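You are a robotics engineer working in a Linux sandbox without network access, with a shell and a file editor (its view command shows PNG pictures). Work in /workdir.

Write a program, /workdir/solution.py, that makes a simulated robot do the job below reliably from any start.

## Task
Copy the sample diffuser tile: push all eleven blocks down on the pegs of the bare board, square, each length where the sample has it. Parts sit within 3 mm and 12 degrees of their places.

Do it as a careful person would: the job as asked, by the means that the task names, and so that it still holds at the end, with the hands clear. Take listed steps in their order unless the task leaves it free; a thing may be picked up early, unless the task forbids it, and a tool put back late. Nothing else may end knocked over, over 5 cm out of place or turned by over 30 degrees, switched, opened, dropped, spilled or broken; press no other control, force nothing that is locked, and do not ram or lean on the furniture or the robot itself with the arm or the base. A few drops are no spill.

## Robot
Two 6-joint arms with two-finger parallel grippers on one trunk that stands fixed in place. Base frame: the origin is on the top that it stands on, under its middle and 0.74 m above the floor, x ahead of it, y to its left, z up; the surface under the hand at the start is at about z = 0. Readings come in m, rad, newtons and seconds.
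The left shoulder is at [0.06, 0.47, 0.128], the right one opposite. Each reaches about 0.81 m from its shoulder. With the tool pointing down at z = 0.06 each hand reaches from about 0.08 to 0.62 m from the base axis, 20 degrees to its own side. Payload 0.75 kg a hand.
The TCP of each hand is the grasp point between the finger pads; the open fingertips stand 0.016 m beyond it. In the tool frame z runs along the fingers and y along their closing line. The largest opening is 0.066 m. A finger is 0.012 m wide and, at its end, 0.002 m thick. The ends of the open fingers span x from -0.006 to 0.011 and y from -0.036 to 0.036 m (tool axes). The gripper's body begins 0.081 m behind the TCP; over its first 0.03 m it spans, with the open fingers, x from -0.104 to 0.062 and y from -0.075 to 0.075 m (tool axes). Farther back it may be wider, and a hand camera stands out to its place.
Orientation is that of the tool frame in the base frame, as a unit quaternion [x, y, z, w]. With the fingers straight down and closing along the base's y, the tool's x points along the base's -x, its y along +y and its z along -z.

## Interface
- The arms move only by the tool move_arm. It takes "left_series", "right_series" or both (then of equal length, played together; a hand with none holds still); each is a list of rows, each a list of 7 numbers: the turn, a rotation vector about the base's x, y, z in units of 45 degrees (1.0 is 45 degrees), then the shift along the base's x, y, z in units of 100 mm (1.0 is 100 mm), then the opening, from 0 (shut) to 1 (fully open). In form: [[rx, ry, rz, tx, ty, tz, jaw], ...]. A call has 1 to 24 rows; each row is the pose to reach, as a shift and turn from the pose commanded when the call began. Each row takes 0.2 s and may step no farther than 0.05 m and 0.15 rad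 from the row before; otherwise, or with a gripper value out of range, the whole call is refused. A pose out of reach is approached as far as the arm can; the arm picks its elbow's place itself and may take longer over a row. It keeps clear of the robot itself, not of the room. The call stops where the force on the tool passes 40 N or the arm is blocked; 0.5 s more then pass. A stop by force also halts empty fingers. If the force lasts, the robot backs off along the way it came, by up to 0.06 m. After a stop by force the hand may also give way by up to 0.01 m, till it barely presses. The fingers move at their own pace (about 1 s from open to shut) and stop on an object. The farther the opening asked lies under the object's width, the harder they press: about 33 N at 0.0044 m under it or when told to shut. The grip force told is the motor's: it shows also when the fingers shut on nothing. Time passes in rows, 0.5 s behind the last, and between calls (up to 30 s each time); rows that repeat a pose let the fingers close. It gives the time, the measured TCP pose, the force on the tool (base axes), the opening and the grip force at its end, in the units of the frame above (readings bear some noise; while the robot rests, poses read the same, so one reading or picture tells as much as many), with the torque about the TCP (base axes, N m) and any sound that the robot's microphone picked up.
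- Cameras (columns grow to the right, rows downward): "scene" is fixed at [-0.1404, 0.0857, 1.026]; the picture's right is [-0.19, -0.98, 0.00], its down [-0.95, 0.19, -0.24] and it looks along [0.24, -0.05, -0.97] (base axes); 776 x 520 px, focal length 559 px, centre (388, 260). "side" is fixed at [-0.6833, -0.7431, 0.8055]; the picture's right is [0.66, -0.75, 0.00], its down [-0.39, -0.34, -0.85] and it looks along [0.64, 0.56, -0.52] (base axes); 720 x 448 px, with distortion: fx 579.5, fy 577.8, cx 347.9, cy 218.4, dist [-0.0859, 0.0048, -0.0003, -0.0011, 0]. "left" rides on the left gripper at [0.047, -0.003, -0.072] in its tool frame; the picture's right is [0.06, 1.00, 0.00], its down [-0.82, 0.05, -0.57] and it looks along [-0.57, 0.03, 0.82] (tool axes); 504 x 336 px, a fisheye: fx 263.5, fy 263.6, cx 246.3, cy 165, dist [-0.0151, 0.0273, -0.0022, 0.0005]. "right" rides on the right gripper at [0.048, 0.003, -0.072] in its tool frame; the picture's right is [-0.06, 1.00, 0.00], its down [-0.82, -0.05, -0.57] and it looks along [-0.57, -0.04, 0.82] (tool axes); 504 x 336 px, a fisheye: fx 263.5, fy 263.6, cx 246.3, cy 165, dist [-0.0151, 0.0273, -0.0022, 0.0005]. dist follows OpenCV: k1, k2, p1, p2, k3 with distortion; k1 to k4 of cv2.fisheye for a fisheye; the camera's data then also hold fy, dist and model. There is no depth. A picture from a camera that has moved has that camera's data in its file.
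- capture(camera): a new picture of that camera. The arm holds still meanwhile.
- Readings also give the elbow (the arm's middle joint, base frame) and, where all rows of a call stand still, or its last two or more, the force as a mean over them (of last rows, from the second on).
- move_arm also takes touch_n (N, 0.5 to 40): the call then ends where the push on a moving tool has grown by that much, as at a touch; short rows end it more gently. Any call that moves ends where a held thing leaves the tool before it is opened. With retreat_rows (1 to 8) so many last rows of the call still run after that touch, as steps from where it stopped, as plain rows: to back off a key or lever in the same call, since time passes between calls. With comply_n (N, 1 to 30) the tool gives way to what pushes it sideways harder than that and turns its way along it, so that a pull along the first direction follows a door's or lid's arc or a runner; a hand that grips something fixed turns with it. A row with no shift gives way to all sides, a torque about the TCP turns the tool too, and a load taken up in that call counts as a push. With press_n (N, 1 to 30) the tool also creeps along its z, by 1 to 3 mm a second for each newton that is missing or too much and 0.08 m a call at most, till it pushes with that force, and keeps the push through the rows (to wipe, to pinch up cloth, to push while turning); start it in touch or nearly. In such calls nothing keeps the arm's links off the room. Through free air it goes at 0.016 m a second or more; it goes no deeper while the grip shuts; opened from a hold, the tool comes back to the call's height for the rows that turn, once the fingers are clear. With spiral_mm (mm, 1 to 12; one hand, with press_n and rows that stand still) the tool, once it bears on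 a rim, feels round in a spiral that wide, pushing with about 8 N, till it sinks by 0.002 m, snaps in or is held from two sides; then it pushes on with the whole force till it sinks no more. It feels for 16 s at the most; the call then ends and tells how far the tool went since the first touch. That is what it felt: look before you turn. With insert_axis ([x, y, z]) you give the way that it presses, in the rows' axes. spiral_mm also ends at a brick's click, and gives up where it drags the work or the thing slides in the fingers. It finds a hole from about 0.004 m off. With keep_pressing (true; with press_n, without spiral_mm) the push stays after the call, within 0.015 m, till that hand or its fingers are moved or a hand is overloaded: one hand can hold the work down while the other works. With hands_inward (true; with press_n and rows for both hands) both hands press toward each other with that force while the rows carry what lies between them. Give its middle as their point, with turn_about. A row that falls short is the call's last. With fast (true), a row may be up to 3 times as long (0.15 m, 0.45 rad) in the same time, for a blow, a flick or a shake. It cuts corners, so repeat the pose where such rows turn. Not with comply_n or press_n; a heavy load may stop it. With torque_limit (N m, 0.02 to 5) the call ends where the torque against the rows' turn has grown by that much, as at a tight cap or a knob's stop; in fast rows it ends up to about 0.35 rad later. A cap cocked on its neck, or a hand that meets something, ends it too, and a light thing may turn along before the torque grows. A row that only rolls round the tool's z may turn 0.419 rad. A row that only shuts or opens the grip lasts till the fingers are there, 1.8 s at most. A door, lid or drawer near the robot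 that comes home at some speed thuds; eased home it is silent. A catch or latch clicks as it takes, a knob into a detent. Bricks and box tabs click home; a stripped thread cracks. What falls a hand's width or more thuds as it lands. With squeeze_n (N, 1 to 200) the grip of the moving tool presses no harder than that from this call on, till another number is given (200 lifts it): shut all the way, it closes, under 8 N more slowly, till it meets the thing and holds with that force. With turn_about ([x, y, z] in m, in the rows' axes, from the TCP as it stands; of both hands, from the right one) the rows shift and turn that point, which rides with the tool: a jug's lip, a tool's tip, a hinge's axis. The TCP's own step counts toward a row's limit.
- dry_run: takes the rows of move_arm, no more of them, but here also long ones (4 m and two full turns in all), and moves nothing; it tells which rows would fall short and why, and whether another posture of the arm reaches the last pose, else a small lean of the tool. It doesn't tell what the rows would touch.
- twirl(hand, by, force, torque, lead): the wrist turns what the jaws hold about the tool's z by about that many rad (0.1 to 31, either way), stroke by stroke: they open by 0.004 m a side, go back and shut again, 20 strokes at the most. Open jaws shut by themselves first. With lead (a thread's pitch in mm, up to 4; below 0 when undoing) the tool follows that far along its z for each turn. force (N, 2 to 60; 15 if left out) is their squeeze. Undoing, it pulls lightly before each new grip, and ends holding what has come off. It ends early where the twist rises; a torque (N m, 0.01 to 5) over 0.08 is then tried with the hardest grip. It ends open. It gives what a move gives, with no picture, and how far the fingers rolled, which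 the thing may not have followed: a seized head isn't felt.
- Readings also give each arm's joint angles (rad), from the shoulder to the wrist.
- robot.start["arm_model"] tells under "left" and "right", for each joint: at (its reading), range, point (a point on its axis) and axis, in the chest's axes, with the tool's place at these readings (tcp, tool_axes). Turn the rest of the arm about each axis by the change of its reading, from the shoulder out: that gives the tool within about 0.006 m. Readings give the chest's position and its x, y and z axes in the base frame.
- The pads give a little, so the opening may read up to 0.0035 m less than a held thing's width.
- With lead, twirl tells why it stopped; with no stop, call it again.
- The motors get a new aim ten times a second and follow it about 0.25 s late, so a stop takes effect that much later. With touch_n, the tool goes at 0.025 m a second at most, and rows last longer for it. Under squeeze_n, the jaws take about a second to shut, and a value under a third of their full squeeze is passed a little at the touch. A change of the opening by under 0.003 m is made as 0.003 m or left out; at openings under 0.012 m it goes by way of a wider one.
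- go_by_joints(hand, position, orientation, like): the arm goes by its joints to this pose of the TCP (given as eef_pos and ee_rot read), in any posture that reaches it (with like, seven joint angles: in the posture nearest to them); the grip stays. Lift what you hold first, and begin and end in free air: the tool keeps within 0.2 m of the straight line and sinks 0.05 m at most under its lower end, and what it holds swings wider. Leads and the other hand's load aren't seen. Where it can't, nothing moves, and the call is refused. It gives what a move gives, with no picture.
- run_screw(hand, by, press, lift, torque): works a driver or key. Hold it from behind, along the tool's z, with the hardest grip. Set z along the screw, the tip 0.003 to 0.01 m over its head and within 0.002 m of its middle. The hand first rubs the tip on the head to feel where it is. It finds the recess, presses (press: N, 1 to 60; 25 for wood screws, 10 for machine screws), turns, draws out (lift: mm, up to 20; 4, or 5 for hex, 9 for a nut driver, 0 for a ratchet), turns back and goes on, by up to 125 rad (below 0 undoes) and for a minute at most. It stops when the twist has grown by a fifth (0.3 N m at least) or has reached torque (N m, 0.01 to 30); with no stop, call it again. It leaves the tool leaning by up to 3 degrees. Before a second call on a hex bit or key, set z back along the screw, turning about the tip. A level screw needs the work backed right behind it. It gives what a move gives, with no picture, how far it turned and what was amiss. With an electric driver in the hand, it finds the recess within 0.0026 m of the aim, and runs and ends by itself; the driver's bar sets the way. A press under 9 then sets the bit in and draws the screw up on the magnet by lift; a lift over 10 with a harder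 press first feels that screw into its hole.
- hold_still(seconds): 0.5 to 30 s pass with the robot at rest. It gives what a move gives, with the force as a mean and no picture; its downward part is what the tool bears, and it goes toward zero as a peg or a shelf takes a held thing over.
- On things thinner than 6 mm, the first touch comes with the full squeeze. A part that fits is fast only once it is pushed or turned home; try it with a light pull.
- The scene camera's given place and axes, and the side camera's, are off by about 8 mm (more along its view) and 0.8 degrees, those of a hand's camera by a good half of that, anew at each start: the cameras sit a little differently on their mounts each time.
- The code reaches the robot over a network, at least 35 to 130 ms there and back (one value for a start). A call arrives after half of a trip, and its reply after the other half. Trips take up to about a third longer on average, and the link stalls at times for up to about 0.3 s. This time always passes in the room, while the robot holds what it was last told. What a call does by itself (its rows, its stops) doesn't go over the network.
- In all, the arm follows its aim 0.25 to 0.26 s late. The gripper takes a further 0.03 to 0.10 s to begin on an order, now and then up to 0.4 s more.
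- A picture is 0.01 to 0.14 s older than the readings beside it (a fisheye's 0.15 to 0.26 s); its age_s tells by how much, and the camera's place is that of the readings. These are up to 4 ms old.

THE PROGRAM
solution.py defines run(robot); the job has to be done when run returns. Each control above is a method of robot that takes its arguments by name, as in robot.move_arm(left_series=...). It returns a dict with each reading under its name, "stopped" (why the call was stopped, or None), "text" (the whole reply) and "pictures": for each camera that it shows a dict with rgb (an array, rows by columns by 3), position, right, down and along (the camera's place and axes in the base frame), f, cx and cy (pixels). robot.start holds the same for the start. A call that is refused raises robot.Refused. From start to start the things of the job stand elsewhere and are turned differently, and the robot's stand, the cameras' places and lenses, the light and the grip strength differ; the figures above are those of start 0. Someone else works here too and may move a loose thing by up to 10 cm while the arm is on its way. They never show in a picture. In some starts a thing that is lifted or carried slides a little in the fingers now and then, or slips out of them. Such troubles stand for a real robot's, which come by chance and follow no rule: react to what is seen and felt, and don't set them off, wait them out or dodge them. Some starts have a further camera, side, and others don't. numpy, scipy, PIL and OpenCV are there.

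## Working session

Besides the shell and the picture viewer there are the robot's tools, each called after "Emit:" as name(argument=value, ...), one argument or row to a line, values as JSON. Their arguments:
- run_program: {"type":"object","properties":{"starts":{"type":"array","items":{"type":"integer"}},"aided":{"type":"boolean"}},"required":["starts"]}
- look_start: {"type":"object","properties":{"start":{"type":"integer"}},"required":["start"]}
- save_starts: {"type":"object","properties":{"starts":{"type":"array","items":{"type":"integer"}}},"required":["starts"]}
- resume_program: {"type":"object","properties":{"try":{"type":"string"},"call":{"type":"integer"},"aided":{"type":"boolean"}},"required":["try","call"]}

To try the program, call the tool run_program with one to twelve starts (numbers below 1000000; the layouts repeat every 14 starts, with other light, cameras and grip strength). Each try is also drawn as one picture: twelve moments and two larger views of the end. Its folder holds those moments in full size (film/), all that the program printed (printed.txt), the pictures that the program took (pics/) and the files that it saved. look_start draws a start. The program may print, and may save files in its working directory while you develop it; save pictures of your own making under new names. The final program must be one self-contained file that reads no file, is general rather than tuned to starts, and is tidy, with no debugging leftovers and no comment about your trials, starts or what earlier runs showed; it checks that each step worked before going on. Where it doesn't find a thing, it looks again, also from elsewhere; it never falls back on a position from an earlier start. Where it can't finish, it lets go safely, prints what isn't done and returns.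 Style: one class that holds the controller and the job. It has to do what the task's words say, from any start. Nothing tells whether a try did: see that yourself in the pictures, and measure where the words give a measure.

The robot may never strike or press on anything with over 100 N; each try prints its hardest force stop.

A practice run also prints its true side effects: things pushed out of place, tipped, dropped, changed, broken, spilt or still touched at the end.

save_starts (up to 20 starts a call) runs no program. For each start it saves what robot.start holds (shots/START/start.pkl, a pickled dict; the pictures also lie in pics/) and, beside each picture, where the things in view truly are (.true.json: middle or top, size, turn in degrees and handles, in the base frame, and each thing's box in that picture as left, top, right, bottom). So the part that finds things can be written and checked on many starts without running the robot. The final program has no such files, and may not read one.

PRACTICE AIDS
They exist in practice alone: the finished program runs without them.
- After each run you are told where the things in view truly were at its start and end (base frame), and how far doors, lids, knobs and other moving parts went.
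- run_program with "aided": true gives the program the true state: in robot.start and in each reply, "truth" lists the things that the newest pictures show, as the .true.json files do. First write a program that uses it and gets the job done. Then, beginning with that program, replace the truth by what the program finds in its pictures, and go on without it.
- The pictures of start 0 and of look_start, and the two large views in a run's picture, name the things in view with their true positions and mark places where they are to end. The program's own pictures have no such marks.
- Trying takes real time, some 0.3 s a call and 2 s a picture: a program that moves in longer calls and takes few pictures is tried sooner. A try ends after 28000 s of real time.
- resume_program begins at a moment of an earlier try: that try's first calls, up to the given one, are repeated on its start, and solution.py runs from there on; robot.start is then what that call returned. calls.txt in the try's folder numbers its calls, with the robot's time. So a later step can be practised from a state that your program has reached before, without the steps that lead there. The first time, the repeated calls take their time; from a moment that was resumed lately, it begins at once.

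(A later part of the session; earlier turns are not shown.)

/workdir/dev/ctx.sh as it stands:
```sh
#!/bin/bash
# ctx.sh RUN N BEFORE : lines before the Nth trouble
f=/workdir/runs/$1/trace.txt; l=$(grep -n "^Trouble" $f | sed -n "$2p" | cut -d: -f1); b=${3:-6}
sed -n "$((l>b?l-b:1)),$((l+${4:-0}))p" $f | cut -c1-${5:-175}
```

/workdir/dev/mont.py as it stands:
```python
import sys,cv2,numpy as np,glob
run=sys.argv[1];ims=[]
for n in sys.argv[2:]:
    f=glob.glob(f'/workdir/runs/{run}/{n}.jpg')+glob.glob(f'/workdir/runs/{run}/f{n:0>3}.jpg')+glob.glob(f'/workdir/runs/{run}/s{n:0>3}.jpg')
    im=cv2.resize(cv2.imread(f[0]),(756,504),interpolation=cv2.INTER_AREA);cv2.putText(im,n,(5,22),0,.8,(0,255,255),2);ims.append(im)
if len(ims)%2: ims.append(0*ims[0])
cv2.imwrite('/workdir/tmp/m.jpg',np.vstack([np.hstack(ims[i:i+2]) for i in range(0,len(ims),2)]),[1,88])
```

```bash
cd /workdir; for r in 26 28; do echo "--- $r"; dev/ctx.sh 025_start$r 1 12 14 230; done; echo --- 30; dev/ctx.sh 025_start30 1 8 6 200; echo --- 31;  dev/ctx.sh 025_start31 1 5 4 260;  dev/ctx.sh 025_start31 2 10 22 230
```

```text
--- 26
64 r m 0.99/256 b0.99 E [12.6 -8.  -1.5 -0.7  3.  -2.3] off [-0.39  0.12] z 3.8 tilt 0.4 yaw 0.1 | held 0.97 foot [ 5.47  0.06 24.77] F [0. 1. 1.] 0.1s
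    steer -0.4 0.1 z -12.0
66 r m 0.98/265 b0.99 E [12.8 -8.8 -2.1 -0.8  2.9 -2.3] off [-0.41  0.09] z 0.2 tilt 0.5 yaw 0.5 | held 0.91 foot [ 5.69  0.04 24.42] F [-1. -6. 14.] 0.1s
70 r m 0.94/563 b0.96 E [11.2 -7.7 -0.8 -0.8  3.3 -2. ]  F [-0.  0. -0.] 0.1s
70 seated 4 seen 0.94 friction [ -1.3  -22.86 -12.53   4.9   -3.32  -2.72   5.04  10.52   9.02   1.61   2.19   4.87]
== move left beige [126.82 315.05] cell 1 cost 4.9 pitch 0 1.2s
74 l m 0.96/501 b0.93 E [ 6.1  7.2 -0.3  0.3 -3.3 -0.7] pick err [ 4.85  2.5  75.67  0.49 -0.85  0.65] seen 0.99 hole 0.02 F [ 1. -3.  0.] 0.1s
76 l m 0.97/435 b0.47 E [ 5.6  9.3 -0.1 -0.2 -3.1 -1.5] pick err [-0.7   2.04 27.1   0.16  0.05  0.03] seen 0.97 hole 0.00 F [0. 0. 1.] 0.1s
78 l m 0.97/399 b0.13 E [ 4.9  9.1  0.2 -0.4 -2.9 -2. ] pick err [-0.84  0.7  -0.9   0.13  0.2  -0.09] seen 0.98 hole -0.02 F [ 0. -0.  1.] 0.1s
79 gripped 0.0354 32.1
80 STOPPED stopped in row 7 (left hand): the held thing left the tool; the commanded pose is now the measured one
80 move_arm ['heard: thud']
Trouble: the block slipped out of the hand
84 stock [('be', -3, -321, 15), ('te', 27, -117, 40), ('te', 133, -240, 40), ('or', 65, -230, 27), ('br', 298, -240, 52), ('or', 54, 177, 27), ('te', 155, 236, 40), ('br', 118, 169, 52), ('be', 177, 173, 15), ('be', 105, 277, 15)]
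== move left beige [105.05 277.29] cell 9 cost 3.5 pitch 0 1.2s
88 l m 0.99/246 b0.00 E [ 8.6 -0.4  0.6 -0.9 -2.9 -0.9] pick err [ 2.94 -8.87 68.18  0.27  0.52  0.18] seen 1.00 hole -0.01 F [-0. -1.  1.] 0.1s
90 l m 0.97/233 b0.00 E [ 7.8  0.5 -0.3 -1.  -2.7 -1.3] pick err [ 0.53  0.17 30.86 -0.42  0.06  0.16] seen 0.99 hole -0.01 F [ 0. -0.  2.] 0.1s
92 l m 0.92/307 b0.00 E [ 7.4  0.4 -0.  -1.1 -2.7 -1.7] pick err [ 0.02 -0.68  0.38 -0.13 -0.51  0.01] seen 0.97 hole -0.01 F [-0.  0.  1.] 0.1s
93 gripped 0.0354 32.7
96 l m 0.83/529 b0.72 E [ 0.2  1.6 -1.9 -0.8 -3.  -0.7] off [0.11 1.54] z 49.8 tilt 1.3 yaw -0.5 | held 0.95 foot [-0.46  0.35 26.07] F [-0.  3. -1.] 0.3s
    steer -1.0 -1.0 z 33.0
98 l m 0.95/516 b0.96 E [ 0.4  2.  -2.4 -0.6 -3.  -0.7] off [-1.77 -0.61] z 32.6 tilt 0.2 yaw 0.2 | held 0.94 foot [-0.46  0.38 26.12] F [-0. -0.  1.] 0.1s
    steer -1.0 -1.0 z 25.0
100 l m 0.96/521 b0.97 E [ 0.3  2.1 -2.5 -0.7 -2.9 -0.7] off [-1.22 -2.21] z 25.4 tilt 0.2 yaw 0.3 | held 0.93 foot [-0.46  0.34 26.11] F [ 0. -1.  2.] 0.1s
    steer -0.0 -0.0 z 15.0
102 l m 0.94/526 b0.94 E [-0.2  1.9 -2.  -0.6 -2.8 -0.7] off [-1.5   1.09] z 14.7 tilt 1.6 yaw -0.3 | held 0.91 foot [-0.42  0.27 26.07] F [-0.  2. -0.] 0.1s
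    steer -0.0 -0.0 z 7.0
--- 28
    steer -0.0 -0.0 z 7.0
117 l m 0.94/346 b0.91 E [0.4 9.1 4.4 0.6 1.9 1.5] off [0.19 0.17] z 3.7 tilt 1.3 yaw 0.1 | held 0.88 foot [ 0.1   0.31 50.27] F [ 0. -0.  1.] 0.1s
    steer 0.2 0.2 z -12.0
119 l m 0.94/344 b0.90 E [0.3 9.5 4.5 0.6 2.  1.6] off [ 0.11 -0.07] z -0.3 tilt 0.4 yaw 0.1 | held 0.88 foot [ 0.24  0.39 50.1 ] F [-1.  2. 15.] 0.1s
123 l m 0.97/538 b0.97 E [0.6 9.9 5.  0.4 2.1 1.3]  F [-0.  1. -0.] 0.1s
123 seated 3 seen 0.99 friction [  0.42 -25.93  -7.44  -0.24  -3.14   2.33   3.77  11.78   9.12   1.08   2.18   5.14]
== move right orange [ 204.16 -226.83] cell 8 cost 1.6 pitch 0 0.5s
127 r m 0.95/616 b0.94 E [ 5.1 -9.4 -0.3 -3.6 -2.4  4.1] pick err [-6.72 -3.64 70.67 -0.16  0.1   0.15] seen 1.00 hole 0.00 F [-1. -2. -0.] 0.1s
129 r m 0.98/619 b0.98 E [ 4.1 -8.9  0.4 -3.5 -2.1  4.5] pick err [-0.92 -1.3  29.71 -0.11  0.3   0.39] seen 1.00 hole 0.00 F [-1.  0.  1.] 0.1s
131 r m 0.97/544 b0.96 E [  3.3 -10.1  -0.6  -3.3  -1.7   5. ] pick err [-0.47 -0.97  0.06  0.25  0.19  0.06] seen 1.00 hole -0.00 F [ 1. -0.  2.] 0.1s
132 gripped 0.0349 32.1
133 STOPPED stopped in row 5 (right hand): the held thing left the tool; the commanded pose is now the measured one
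Trouble: the block slipped out of the hand
136 stock [('te', -1, -237, 40), ('br', 108, -159, 52), ('te', 253, -149, 40), ('te', 209, 200, 40), ('br', 23, 96, 52), ('or-', 210, -199, 18)]
== move right orange [ 193.28 -221.63] cell None cost 0.8 pitch 90 2.1s
   target [ 220.55 -289.45   18.  ] axis [0.71 0.71 0.  ]
140 r m 0.97/587 b0.94 E [ 2.5 -9.1 -0.6 -3.1 -2.3  4.3] pick err [-1.42 -0.01 64.45 -0.3   0.36 -0.99] seen 1.00 hole 0.00 F [-2. -2.  1.] 0.1s
142 r m 0.97/604 b0.96 E [ 2.1 -8.4 -0.2 -3.1 -2.   4.8] pick err [-1.02 -0.49 29.37 -0.37  0.21  0.18] seen 0.99 hole 0.00 F [0. 0. 1.] 0.1s
144 r m 0.98/534 b0.96 E [ 1.1 -8.3 -0.4 -3.  -1.8  5.4] pick err [-0.49  0.26  0.24 -0.15 -0.07 -0.12] seen 0.99 hole 0.00 F [ 1. -0.  0.] 0.1s
145 gripped 0.0349 32.0
147 r m 0.94/83 b0.97 E [ 2.6 -9.   3.1 -4.7 -1.5  5.3] held 0.99 foot [41.14 -0.47  9.89] low 41.9 F [ 0.  2. -1.] 0.1s
149 r m 0.30/10 b0.10 E [ 1.5 -8.1  2.  -4.2 -1.1  5.8] held 1.00 foot [41.15 -0.42  9.82] low 8.1 F [-0.  0.  1.] 0.2s
153 r m 0.99/297 b0.96 E [ 2.4 -8.1 -0.8 -3.7 -1.3  5.2]  F [-0.  0. -1.] 0.1s
== move right orange [ 220.97 -286.94] cell None cost 3.1 pitch 65 0.7s
   target [ 240. -270.    0.] axis [-0.  0.  1.]
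156 r m 1.00/241 b0.57 E [  4.3 -11.1   3.1  -2.9  -1.2   4.4] pick err [ 1.56  0.71 69.96  0.49  0.03  0.49] seen 1.00 hole 0.00 F [-1. -1. -0.] 0.1s
158 r m 1.00/226 b0.13 E [  4.7 -11.2   3.3  -2.8  -1.2   4.9] pick err [-0.74 -1.65 29.2  -0.09 -0.02 -0.03] seen 1.00 hole 0.00 F [ 1. -0.  1.] 0.1s
--- 30
    steer 1.0 0.2 z -12.0
80 r m 0.98/548 b0.99 E [-7.   4.   2.3  3.5  1.9 -4.4] off [0.55 0.16] z -0.2 tilt 0.2 yaw 0.0 | held 0.93 foot [-0.79 -0.12 24.42] F [-1. -8. 16.] 0.1s
84 r m 0.94/818 b0.94 E [-7.5  4.3  2.7  3.6  1.9 -4. ]  F [ 0.  0. -1.] 0.1s
84 seated 11 seen 0.98 friction [ -0.72 -19.6  -12.96  -0.34   2.34  -0.3    3.2    9.79   9.84   1.76   2.85   5.1 ]
== move left beige [122.23 312.07] cell 1 cost 7.3 pitch 0 0.5s
89 l m 0.92/326 b0.40 E [  9.3 -11.4   2.6  -1.5  -1.6   2.2] pick err [ 7.59 -3.44 71.55  0.48 -0.87  1.08] seen 0.98 hole 0.01 F [ 0. -0.  1.] 0.1s
91 l m 0.84/293 b0.00 E [  9.1 -11.3   2.1  -1.7  -0.9   2.2] pick err [ 0.02  0.24 29.87 -0.13  0.65  0.78] seen 0.95 hole 0.00 F [-0. -1.  0.] 0.2s
92 move_arm ["left hand out of reach, approached as far as the arm can: row 1 (row 1: the arm would meet the robot's body; short by 0.006 m and 0.0 rad)"]
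Trouble: the left arm was stopped on its way
97 stock [('br', 199, -138, 52), ('br', 136, 240, 52), ('te', -15, -174, 40), ('or', 170, -306, 27), ('te', 130, -142, 40), ('te', 249, 230, 40), ('or', 35, 117, 27), ('be', 122, 310, 15)]
== move left beige [121.81 309.88] cell 1 cost 10.0 pitch 0 0.4s
101 l m 0.94/276 b0.00 E [  9.5 -11.1   3.1  -1.1  -2.2   2.2] pick err [-1.13  0.61 68.82  0.69 -0.52  0.04] seen 1.00 hole -0.00 F [0. 0. 0.] 0.1s
103 l m 0.89/295 b0.00 E [  9.7 -11.1   2.4  -1.5  -1.8   2.1] pick err [ 0.88 -0.21 30.51  0.15 -0.63 -0.18] seen 0.99 hole 0.02 F [-0. -1.  2.] 0.1s
105 l m 0.88/367 b0.00 E [  9.1 -12.    1.9  -1.1  -1.8   1.8] pick err [ 0.36 -1.42 -0.11  0.64 -0.3  -0.86] seen 0.98 hole -0.00 F [ 0. -0.  1.] 0.1s
106 gripped 0.0352 32.4
--- 31
10 r m 0.98/584 b0.96 E [ 2.6  2.2 11.1  4.5  2.7  0.2]  F [-1. -3. -1.] 0.2s
pattern te be br or be br - te or be te be scenery 17 mounts [array([ 2.15, -1.54, -4.05]), array([-5.05, -1.19,  5.7 ])]
== move left beige [222.65 210.72] cell 9 cost 2.3 pitch 0 1.9s
14 l m 0.89/520 b0.87 E [ 4.8 -1.   1.8  0.5 -0.7 -0.5] pick err [-6.51  8.5  57.45  0.29 -0.2  -0.23] seen 0.64 hole -0.01 F [-2.  2.  0.] 0.1s
14 stock [('br', 99, 151, 52), ('be', 208, -383, 15), ('be', 140, -336, 15), ('te', 33, -219, 40), ('te', 2, -123, 40), ('be', 101, 242, 15), ('te', 178, 106, 40), ('br', 239, -275, 52), ('or', 204, -214, 27), ('or', 2, 90, 28), ('be', 223, 210, 15)]
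Trouble: the beige block is not as it was
17 stock [('br', 98, 150, 52), ('be', 208, -383, 15), ('be', 139, -336, 15), ('te', 33, -219, 40), ('te', 3, -122, 40), ('be', 101, 242, 15), ('te', 177, 107, 40), ('br', 237, -273, 52), ('or', 204, -215, 27), ('or', 4, 88, 28), ('be', 223, 212, 15)]
== move left beige [222.61 211.51] cell 9 cost 2.4 pitch 0 1.6s
20 l m 0.97/307 b0.90 E [ 0.8 -4.7  1.8  0.9 -0.3 -0.5] pick err [-3.63 -2.45 68.04  0.45  0.6   0.89] seen 0.99 hole -0.01 F [-1.  2. -0.] 0.1s
22 l m 0.96/224 b0.20 E [ 0.5 -6.5  1.4  0.7 -0.2 -1.3] pick err [-1.16  0.3  28.62  0.04  0.24  0.25] seen 0.99 hole 0.01 F [-0.  0.  1.] 0.1s
43 l m 0.97/433 b0.99 E [-1.5 -4.8  1.2  0.7 -0.4 -0.2] off [ 0.82 -0.37] z -0.3 tilt 0.7 yaw 0.2 | held 0.96 foot [ 0.77  0.24 22.51] F [ 0.  0. 10.] 0.1s
47 l m 0.98/628 b0.99 E [-1.2 -4.5  1.4  0.6 -0.7 -0.2]  F [ 0. -1. -2.] 0.1s
47 seated 9 seen 0.97 friction [  0.73 -21.46  -7.47   0.47  -2.23  -0.54   4.31   8.89   8.28   1.57   1.96   6.04]
== move left beige [100.55 242.27] cell 4 cost 3.3 pitch 12 1.1s
50 l m 0.91/663 b0.83 E [ 3.6 -0.5  1.   0.2 -0.8 -0.4] pick err [ 1.24  2.37 71.59 -1.3  -0.43  0.65] seen 0.97 hole -0.00 F [ 0. -2. -0.] 0.1s
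52 l m 0.91/543 b0.89 E [ 3.5 -0.2  1.4  0.2 -0.7 -0.5] pick err [ 0.31  1.87 28.67  0.2  -0.11  0.25] seen 1.00 hole -0.01 F [-1. -0.  1.] 0.1s
54 l m 0.93/480 b0.91 E [ 3.1 -0.4  0.7  0.3 -0.6 -0.6] pick err [ 0.14  0.84 -0.23  0.11 -0.01  0.18] seen 0.99 hole -0.01 F [-0. -0.  2.] 0.1s
55 gripped 0.0356 20.3
56 STOPPED stopped in row 7 (left hand): the held thing left the tool; the commanded pose is now the measured one
56 move_arm ['heard: thud']
Trouble: the block slipped out of the hand
59 stock [('br', 98, 150, 52), ('be', 208, -382, 15), ('be', 140, -335, 15), ('te', 33, -219, 40), ('te', 4, -122, 40), ('te', 177, 108, 40), ('br', 237, -273, 52), ('or', 204, -214, 27), ('or', 4, 89, 28), ('be', 107, 214, 15)]
== move left beige [107.36 214.22] cell 1 cost 3.3 pitch 12 1.1s
62 l m 0.94/600 b0.90 E [ 4.4 -0.9  1.   0.  -0.7 -0.4] pick err [ 0.74  3.1  67.96  0.54  0.32  0.24] seen 0.98 hole 0.00 F [0. 0. 1.] 0.1s
64 l m 0.95/466 b0.95 E [ 3.6 -0.6  1.6  0.  -0.6 -0.5] pick err [ 1.29 -0.22 28.98 -0.17  0.07  0.09] seen 0.99 hole -0.01 F [ 1. -1.  1.] 0.1s
66 l m 0.96/448 b0.95 E [ 3.9 -0.5  1.1  0.  -0.6 -0.5] pick err [ 0.02 -0.92 -0.38 -0.22  0.14 -0.01] seen 0.93 hole -0.04 F [ 1. -1.  0.] 0.1s
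67 gripped 0.0355 19.8
69 l m 0.97/304 b0.97 E [ 3.6 -1.5  0.2  0.2 -0.7 -0.2] off [1.42 3.37] z 50.7 tilt 0.2 yaw 1.2 | held 0.98 foot [ 3.92  0.02 24.29] F [-2.  4.  0.] 0.2s
    steer -0.0 -0.0 z 15.0
71 l m 0.88/368 b0.87 E [ 3.7 -1.5  0.1  0.2 -0.6 -0.1] off [0.53 2.64] z 12.7 tilt 0.2 yaw -0.1 | held 0.93 foot [ 4.05 -0.03 24.32] F [ 1. -0.  0.] 0.1s
    steer -0.0 -0.0 z 15.0
73 l m 0.88/370 b0.89 E [ 3.8 -1.8  0.5  0.  -0.7 -0.1] off [-0.78  0.68] z 11.0 tilt 0.6 yaw 0.1 | held 0.94 foot [ 4.04 -0.07 24.29] F [ 2. -4.  1.] 0.1s
    steer -0.0 -0.0 z 7.0
75 l m 0.91/372 b0.90 E [ 3.8 -1.4  0.2  0.2 -0.6 -0.1] off [-0.09  0.05] z 7.3 tilt 0.7 yaw -0.3 | held 0.95 foot [ 4.1  -0.18 24.23] F [-1.  1.  0.] 0.1s
    steer -0.1 0.1 z -12.0
77 l m 0.88/371 b0.88 E [ 3.5 -0.7  0.6 -0.  -0.7 -0. ] off [ 0.61 -0.63] z -0.3 tilt 0.3 yaw -0.3 | held 0.87 foot [ 4.06 -0.07 24.05] F [-2.  6. 10.] 0.1s
81 l m 0.95/666 b0.94 E [ 3.8 -0.7  0.7  0.2 -0.9 -0.1]  F [ 0. -1. -1.] 0.1s
81 seated 1 seen 0.85 friction [  4.9  -22.54  -9.65   2.02  -0.04   0.57   4.33   9.68   7.48   1.88   1.52   6.06]
== move right beige [ 208.02 -379.76] cell 11 cost 6.3 pitch 12 0.7s
86 r m 0.99/302 b0.57 E [ 2.8  3.3  1.1  4.7 -1.  -1.1] pick err [ 8.11 -4.88 70.67 -0.4  -0.43 -1.03] seen 0.98 hole -0.01 F [1. 0. 1.] 0.1s
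88 r m 1.00/297 b0.00 E [ 3.3  3.2  0.6  4.5 -0.9 -1.5] pick err [-2.8   0.13 27.12 -0.32  0.57 -0.14] seen 1.00 hole 0.00 F [ 0. -0.  1.] 0.1s
90 r m 0.97/309 b0.00 E [ 3.7  3.1  0.2  4.  -0.9 -1.8] pick err [-0.5   0.04 -1.03 -0.3   0.3   0.57] seen 0.97 hole 0.01 F [1. 0. 2.] 0.1s
91 gripped 0.0354 19.5
```

```bash
cd /workdir; sed -n '36,135p' runs/025_start39/trace.txt | cut -c1-215
```

```text
59 r m 0.96/617 b0.97 E [ 4.4  4.1  1.3  2.7 -1.9  3.1]  F [ 0. -1. -2.] 0.1s
59 seated 11 seen 0.92 friction [ -0.65 -17.86  -8.91   0.5    1.23   0.1    4.06   8.94   6.9    1.23   2.35   4.44]
== move left beige [ 74.29 242.04] cell 1 cost 3.3 pitch 12 0.8s
63 l m 0.96/470 b0.00 E [-2.8 -4.   1.2 -1.7  0.7  3.3] pick err [-1.12  1.35 67.98  1.11 -0.45 -0.25] seen 1.00 hole -0.00 F [ 1. -0.  2.] 0.1s
65 l m 0.94/509 b0.00 E [-3.1 -4.1  1.6 -1.7  0.9  3.5] pick err [-0.65 -0.52 29.79  0.11  0.01 -0.25] seen 1.00 hole 0.01 F [-0. -0.  1.] 0.1s
67 l m 0.98/468 b0.00 E [-3.5 -4.   1.4 -1.5  1.1  3.6] pick err [ 0.54  0.14  0.56  0.21  0.35 -0.15] seen 1.00 hole -0.02 F [-0. -0.  1.] 0.1s
68 gripped 0.0352 23.7
69 STOPPED stopped in row 6 (left hand): the held thing left the tool; the commanded pose is now the measured one
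Trouble: the block slipped out of the hand
72 stock [('br', 194, -192, 52), ('te', 34, -101, 40), ('br', 109, 152, 53), ('te', 20, -245, 40), ('te', 280, 141, 40), ('or', 131, 209, 27), ('or', 119, -235, 27), ('be', 124, -301, 15), ('be', 68, 184, 15)]
== move right beige [ 123.53 -301.03] cell 9 cost 4.8 pitch 12 0.8s
75 r m 1.00/199 b0.00 E [ 1.8 10.8  0.1  2.5 -1.3  3.5] pick err [-3.75  6.94 70.38  0.94  0.22 -0.64] seen 1.00 hole -0.00 F [1. 0. 0.] 0.1s
77 r m 0.38/234 b0.00 E [ 1.7 11.2 -0.3  2.5 -1.1  3.8] pick err [ 0.61 -1.37 27.89 -0.63 -0.15  0.42] seen 0.00 hole -0.00 F [-0.  1.  1.] 0.2s
77 stock [('br', 194, -192, 52), ('te', 34, -101, 40), ('br', 109, 152, 53), ('te', 19, -246, 40), ('te', 280, 141, 40), ('or', 131, 209, 27), ('or', 120, -235, 27), ('be', 68, 184, 15), ('be', 67, -289, 15)]
Trouble: the beige block is not as it was
80 stock [('br', 194, -192, 52), ('te', 34, -101, 40), ('br', 109, 152, 53), ('te', 20, -246, 40), ('te', 280, 141, 40), ('or', 131, 209, 27), ('or', 119, -235, 27), ('be', 68, 184, 15), ('be', 68, -289, 15)]
== move right beige [  67.97 -289.09] cell 9 cost 9.2 pitch 24 0.8s
84 r m 0.99/298 b0.00 E [ 8.4  3.9 -3.7  2.7 -2.8  2.6] pick err [ 0.4   0.21 67.57  0.09 -1.61 -0.56] seen 1.00 hole -0.01 F [0. 0. 1.] 0.1s
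86 r m 0.98/372 b0.00 E [ 9.   3.5 -4.7  2.5 -2.5  2.9] pick err [ 0.87 -0.54 29.3  -0.12  0.07  0.25] seen 1.00 hole -0.00 F [-1.  0.  2.] 0.1s
88 r m 0.92/362 b0.00 E [ 9.   2.8 -5.2  2.4 -2.4  3.3] pick err [ 0.52  0.18 -0.15 -0.08  0.19 -0.35] seen 0.99 hole 0.02 F [1. 0. 1.] 0.1s
89 gripped 0.0352 22.9
91 r m 0.94/437 b0.98 E [ 4.   1.5  0.3  2.6 -3.2  2.3] off [-3.75 -0.32] z 49.2 tilt 1.2 yaw 0.7 | held 0.98 foot [ 6.61 -0.08 23.2 ] F [-0. -2. -0.] 0.1s
    steer -1.0 -1.0 z 33.0
93 r m 0.94/401 b0.97 E [ 4.2  1.7  1.   2.6 -3.2  2.3] off [-0.4  -2.25] z 33.0 tilt 0.6 yaw -0.3 | held 0.99 foot [ 6.63 -0.12 23.16] F [-1.  0.  1.] 0.1s
    steer -1.0 -1.0 z 25.0
95 r m 0.94/371 b0.98 E [ 4.3  1.5  0.4  2.5 -3.   2.3] off [-1.73 -1.86] z 24.6 tilt 0.9 yaw -0.3 | held 1.00 foot [ 6.61 -0.06 23.19] F [-0.  0.  1.] 0.1s
    steer -0.0 -0.0 z 15.0
97 r m 0.92/365 b0.95 E [ 4.3  1.4 -0.4  2.4 -3.2  2.3] off [0.27 0.19] z 14.2 tilt 1.0 yaw -0.0 | held 0.99 foot [ 6.68 -0.08 23.13] F [-0. -0.  2.] 0.1s
    steer -0.0 -0.0 z 7.0
99 r m 0.93/349 b0.95 E [ 4.3  1.9  0.6  2.6 -3.2  2.4] off [0.31 0.53] z 10.8 tilt 1.1 yaw -0.1 | held 0.99 foot [ 6.58 -0.04 23.19] F [-0. -2.  6.] 0.1s
    steer -0.0 -0.0 z 2.0
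101 r m 0.79/383 b0.70 E [ 4.3  2.   0.9  2.7 -3.1  2.4] off [-0.52 -1.27] z 0.2 tilt 0.2 yaw -0.3 | held 0.98 foot [ 6.79 -0.12 22.96] F [ 0. -3.  9.] 0.2s
    steer -0.5 -1.3 z -12.0
103 r m 0.95/394 b0.95 E [ 3.9  1.   0.7  2.5 -3.2  2.1] off [-0.21  0.5 ] z -0.0 tilt 0.3 yaw -0.5 | held 0.98 foot [ 6.87 -0.08 22.74] F [-1. -7. 19.] 0.1s
    steer 0.5 1.0 z 0.0
106 r m 0.95/403 b0.96 E [ 3.7  0.6  0.3  2.4 -3.2  2.1] off [-0.11  0.93] z 0.2 tilt 0.6 yaw -0.0 | held 0.98 foot [ 6.96 -0.12 22.61] F [-0.  1.  1.] 0.1s
109 r m 0.96/719 b0.98 E [ 3.5  0.4  0.8  2.6 -3.2  1.9]  F [-0. -0. -2.] 0.1s
109 seated 9 seen 0.96 friction [ -1.67 -17.11  -6.8    2.44  -2.53   2.67   4.58   7.22   8.39   1.53   2.58   5.19]
== move left beige [ 66.64 182.35] cell 1 cost 11.3 pitch 36 0.5s
113 l m 0.94/728 b0.98 E [-2.5 -3.7  0.5 -2.1  2.2  2.7] pick err [ 2.89  3.32 63.11  0.38 -0.46  5.4 ] seen 0.74 hole -0.00 F [-0. -0.  1.] 0.1s
113 stock [('br', 193, -194, 52), ('te', 33, -102, 40), ('br', 108, 151, 53), ('te', 21, -246, 40), ('te', 281, 140, 40), ('or', 131, 209, 27), ('or', 119, -235, 28), ('be', 69, 178, 15)]
Trouble: the beige block is not as it was
116 stock [('br', 193, -194, 52), ('te', 33, -102, 40), ('br', 109, 151, 53), ('te', 19, -247, 40), ('te', 280, 140, 40), ('or', 131, 208, 27), ('or', 119, -236, 28), ('be', 69, 178, 15)]
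== move left brown [108.58 151.12] cell None cost 0.0 pitch 0 2.6s
   target [240. 240.   0.] axis [0. 0. 1.]
120 l m 0.96/848 b0.97 E [ 1.5 -5.   2.5 -1.8 -0.   3.3] pick err [-0.16  0.77 69.97  0.42 -0.12 -0.5 ] seen 0.99 hole -0.00 F [-0.  2. -0.] 0.1s
122 l m 0.94/887 b0.96 E [ 1.5 -4.8  2.5 -1.8 -0.   3.4] pick err [-0.34  1.63 30.27 -0.1  -0.21  0.49] seen 0.94 hole -0.02 F [ 0. -1.  1.] 0.1s
124 l m 0.93/896 b0.96 E [ 1.1 -4.7  2.3 -1.7 -0.   3.4] pick err [-0.52 -0.76 -0.35 -0.08 -0.02 -0.2 ] seen 0.94 hole -0.02 F [ 0. -1.  1.] 0.1s
125 gripped 0.0352 22.8
127 l m 0.95/101 b0.70 E [ 2.4 -2.8  2.2 -1.6 -0.7  3.6] held 0.96 foot [ 0.75  0.69 99.96] low 34.6 F [-1.  2. -2.] 0.1s
129 l m 0.99/107 b0.13 E [ 2.8 -3.8  2.2 -1.5 -1.1  3.7] held 0.93 foot [ 0.78  0.68 99.94] low 7.8 F [ 0. -1.  1.] 0.1s
133 l m 0.98/337 b0.67 E [ 2.7 -4.3  2.5 -1.6 -0.9  3.4]  F [-0. -0. -0.] 0.1s
== move left beige [ 65.73 183.05] cell 1 cost 2.3 pitch 0 0.4s
136 l m 0.83/263 b0.99 E [ 3.6 -7.1 -1.1 -2.6  0.   3.8] pick err [ 3.59 -3.05 67.82 -0.82 -0.35  0.37] seen 0.60 hole 0.00 F [0. 2. 0.] 0.2s
138 l m 0.65/212 b0.82 E [ 2.8 -5.8 -2.3 -2.8 -1.6  4.3] pick err [ 2.17 -1.21 29.28 -0.51 -1.67  0.64] seen 0.59 hole -0.01 F [-0. -0.  1.] 0.2s
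140 l m 0.66/190 b0.00 E [ 4.6 -3.7  8.  -1.9  0.   4.1] pick err [ 5.09  2.23  9.2   0.95  1.78 -0.86] seen 0.67 hole -0.02 F [-0. -1.  1.] 0.2s
142 l m 0.70/181 b0.82 E [ 2.8 -0.6 12.9 -0.3  0.4  4.3] pick err [ 0.04 -0.35 39.51  1.99  0.7   0.2 ] seen 0.67 hole 0.02 F [ 1.  0. -1.] 0.2s
144 l m 0.47/211 b0.00 E [ 4.5 -1.1 12.1 -1.   2.2  4.3] pick err [-0.97  1.19  1.33 -0.24  2.09 -0.08] seen 0.47 hole 0.04 F [1. 0. 7.] 0.2s
146 l m 0.58/206 b0.00 E [ 4.8 -0.8 13.7 -1.   2.   4.4] pick err [-0.75  1.39  3.25 -0.19 -0.13  0.21] seen 0.58 hole 0.02 F [ 0.  2. 17.] 0.1s
148 l m 0.56/204 b0.00 E [ 4.7 -0.8 14.1 -1.   2.   4.4] pick err [-0.8   1.19  3.67 -0.21 -0.16  0.15] seen 0.56 hole 0.03 F [-1.  4. 20.] 0.2s
150 l m 0.56/204 b0.00 E [ 4.8 -0.9 14.6 -1.   2.   4.4] pick err [-0.61  1.08  4.17 -0.24 -0.26  0.18] seen 0.56 hole 0.01 F [-1.  4. 20.] 0.2s
Trouble: the hand does not get round the beige block
155 stock [('br', 194, -194, 52), ('te', 34, -102, 40), ('te', 20, -247, 40), ('te', 280, 140, 40), ('or', 131, 208, 27), ('or', 119, -237, 28), ('be', 67, 183, 15), ('br', 239, 238, 53)]
== move left beige [ 67.08 182.54] cell 1 cost 2.4 pitch 0 0.5s
158 l m 0.84/551 b0.84 E [ -2.8 -10.5   3.4  -0.9   0.3   3.9] pick err [ 0.52 -5.8  70.95  0.57  0.09  0.21] seen 0.42 hole 0.00 F [ 0.  2. -1.] 0.3s
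158 stock [('br', 194, -194, 52), ('te', 34, -102, 40), ('te', 20, -247, 40), ('te', 281, 140, 40), ('or', 131, 208, 27), ('or', 119, -237, 28), ('br', 239, 239, 52), ('be-', 66, 180, 18)]
Trouble: the beige block is not as it was
161 stock [('br', 194, -194, 52), ('te', 34, -102, 40), ('te', 20, -247, 40), ('te', 280, 140, 40), ('or', 131, 208, 27), ('or', 119, -237, 28), ('br', 239, 238, 52), ('be-', 67, 180, 18)]
== move left beige [ 62.25 194.49] cell None cost 6.0 pitch 45 0.8s
   target [ 60. 120.   0.] axis [-0.  0.  1.]
164 l m 0.98/208 b0.00 E [ 0.8 -5.9  2.4 -1.2 -1.9  2.6] pick err [ 2.96 -2.56 68.2  -0.    0.24  0.35] seen 1.00 hole 0.00 F [-1.  2.  0.] 0.1s
166 l m 0.98/268 b0.00 E [ 0.3 -6.5  2.5 -1.3 -1.9  2.6] pick err [ 0.67 -0.57 31.27  0.02  0.04  0.1 ] seen 0.98 hole 0.00 F [ 0. -1.  1.] 0.1s
168 l m 0.97/353 b0.00 E [ 0.2 -6.4  2.5 -1.3 -1.7  2.8] pick err [ 0.12 -8.54 16.34 -3.27 -0.85 -0.04] seen 0.99 hole 0.00 F [-3.  7. 26.] 0.1s
170 l m 0.98/275 b0.00 E [ 0.3 -6.5  2.5 -1.3 -1.9  2.6] pick err [-0.85 -0.15 28.24 -0.15 -0.14 -0.31] seen 0.99 hole 0.00 F [ 0. -0. -2.] 0.1s
172 l m 0.99/331 b0.00 E [ 0.3 -6.7  2.2 -1.2 -1.9  2.6] pick err [-0.63  1.08  1.79 -0.14 -0.04  0.05] seen 0.99 hole 0.00 F [ 0. -1.  1.] 0.1s
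174 l m 0.99/336 b0.00 E [ 0.3 -6.8  2.  -1.3 -1.9  2.7] pick err [-0.15  0.62 -0.75 -0.44 -0.21  0.01] seen 0.99 hole 0.00 F [-1.  0.  2.] 0.1s
175 gripped 0.0354 22.8
177 l m 0.81/248 b0.63 E [-2.2 -3.3 -1.9 -1.9  2.8  2.4] held 0.94 foot [12.24 -0.02 20.34] low 33.2 F [-0.  1.  1.] 0.2s
179 l m 0.75/215 b0.65 E [-4.1 -0.6 -1.2 -1.7  2.7  2.5] held 0.94 foot [12.19  0.1  20.33] low 11.3 F [ 0. -0.  1.] 0.2s
183 l m 0.94/671 b0.94 E [-3.5  0.8 -1.7 -2.   2.5  2. ]  F [ 1.  0. -2.] 0.1s
== move left beige [ 58.99 119.19] cell 1 cost 3.7 pitch 0 0.5s
186 l m 0.92/498 b0.89 E [-2.  -7.   3.6 -0.9  0.7  2.9] pick err [-1.62  0.46 71.    0.84  0.56 -1.28] seen 1.00 hole -0.01 F [-0.  3. -0.] 0.1s
188 l m 0.90/458 b0.66 E [-1.7 -8.   3.5 -1.   0.7  3.4] pick err [-0.05  0.75 30.22 -0.36  0.15 -0.51] seen 0.99 hole -0.01 F [-0.  0.  1.] 0.1s
190 l m 0.96/357 b0.30 E [-0.7 -8.1  2.8 -1.   0.8  3.6] pick err [ 0.07 -1.96 -0.34 -0.    0.27  0.1 ] seen 0.99 hole 0.04 F [ 1. -0.  2.] 0.1s
191 gripped 0.0352 22.5
193 l m 0.62/304 b0.70 E [ 1.6 -0.2  3.1 -1.7 -0.3  2.6] off [3.33 4.83] z 31.8 tilt 1.1 yaw -0.2 | held 0.93 foot [-1.4  -0.03 44.99] F [-1.  2. -0.] 1.7s
    steer 1.0 -1.0 z 33.0
195 l m 0.69/334 b0.79 E [ 1.7 -0.3  2.8 -1.7 -0.4  2.4] off [ 1.95 -0.84] z 32.6 tilt 0.4 yaw -0.3 | held 0.91 foot [-1.39 -0.02 44.96] F [-2.  4. -1.] 0.2s
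    steer 1.0 -1.0 z 25.0
197 l m 0.66/349 b0.75 E [ 1.5 -0.3  3.  -1.7 -0.4  2.3] off [ 0.15 -2.05] z 27.1 tilt 0.2 yaw 0.3 | held 0.91 foot [-1.38 -0.01 44.97] F [-1.  4. -0.] 0.2s
    steer -0.0 -0.0 z 15.0
199 l m 0.72/340 b0.80 E [ 1.6 -0.4  2.2 -1.6 -0.4  2.3] off [-1.04 -1.29] z 14.9 tilt 1.1 yaw -0.1 | held 0.94 foot [-1.37  0.02 44.94] F [-0.  4. -2.] 0.2s
    steer -0.0 -0.0 z 7.0
201 l m 0.74/342 b0.80 E [ 1.5 -0.7  2.7 -1.7 -0.3  2.3] off [-0.79 -1.39] z 11.0 tilt 0.4 yaw 0.2 | held 0.94 foot [-1.31  0.   44.9 ] F [ 1. -3.  5.] 0.2s
    steer -0.0 -0.0 z 15.0
203 l m 0.72/344 b0.78 E [ 1.6 -2.4  2.7 -1.9 -0.4  2. ] off [0.23 0.2 ] z 9.6 tilt 0.6 yaw -0.3 | held 0.95 foot [-1.36 -0.02 44.89] F [ 2. -5. -0.] 0.2s
    steer -0.0 -0.0 z 7.0
205 l m 0.73/345 b0.78 E [ 1.5 -4.   3.2 -1.8 -0.3  1.7] off [ 0.7  -0.02] z 9.2 tilt 0.8 yaw -0.7 | held 0.92 foot [-1.38  0.02 44.94] F [-0. -2.  1.] 0.2s
    steer -0.0 -0.0 z 2.0
207 l m 0.75/345 b0.81 E [ 1.3 -4.1  2.6 -1.7 -0.3  1.6] off [ 0.14 -0.28] z 5.0 tilt 1.1 yaw -0.1 | held 0.96 foot [-1.29 -0.01 44.88] F [-1. -0.  0.] 0.2s
```

```bash
cd /workdir; python3 dev/mont.py 025_start39 136 168 183 190 193 207; sed -n '136,150p' runs/025_start39/trace.txt | cut -c1-215
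```

```text
    steer 0.1 -0.3 z -12.0
209 l m 0.72/344 b0.76 E [ 1.4 -3.9  2.6 -1.7 -0.3  1.7] off [0.08 0.08] z -0.2 tilt 0.3 yaw 0.1 | held 0.95 foot [-0.58  0.08 42.22] F [-1.  4. 16.] 0.2s
213 l m 0.88/568 b0.86 E [ 2.8 -4.5  3.  -1.6 -0.4  2.2]  F [ 1.  0. -2.] 0.1s
213 seated 1 seen 0.93 friction [  2.31 -22.31 -10.11  -0.51   0.18   2.16   3.91   9.19   7.88   2.33   2.55   4.83]
== move right orange [ 119.2  -236.56] cell 3 cost 0.3 pitch 0 0.8s
217 r m 0.98/504 b0.94 E [-4.1  7.1  1.7  2.9 -2.1  2.3] pick err [-3.23 -2.42 70.89  0.21 -0.41 -0.02] seen 1.00 hole -0.01 F [ 1. -2. -1.] 0.1s
219 r m 0.98/501 b0.95 E [-4.4  7.3  0.9  3.  -1.8  2.6] pick err [-1.78 -1.25 28.6   0.05  0.14  0.28] seen 1.00 hole -0.00 F [-0.  1.  1.] 0.1s
221 r m 0.97/420 b0.92 E [-5.   7.1  1.9  3.  -1.8  2.7] pick err [-1.38  0.51 -0.43  0.16  0.    0.1 ] seen 0.99 hole -0.02 F [-0. -0.  1.] 0.1s
222 gripped 0.035 23.5
224 r m 0.78/290 b0.78 E [-0.2  3.8  0.8  2.7 -2.8  2. ] off [-4.71 -3.39] z 55.6 tilt 0.2 yaw -1.3 | held 0.96 foot [-1.46 -0.05 49.17] F [-2. -2. -1.] 0.2s
    steer -0.0 -0.0 z 15.0
226 r m 0.76/332 b0.76 E [-0.5  4.6  0.8  2.7 -2.5  2.1] off [-1.14 -1.09] z 12.3 tilt 0.3 yaw -0.2 | held 0.96 foot [-1.43 -0.06 49.11] F [-1. -0.  0.] 0.2s
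    steer -0.0 -0.0 z 7.0
228 r m 0.75/325 b0.75 E [-0.2  4.3  0.9  2.6 -2.6  2.2] off [ 0.41 -0.08] z 6.0 tilt 0.2 yaw 0.4 | held 0.96 foot [-1.42 -0.07 49.11] F [-0.  1.  0.] 0.2s
    steer 0.4 -0.1 z -12.0
```

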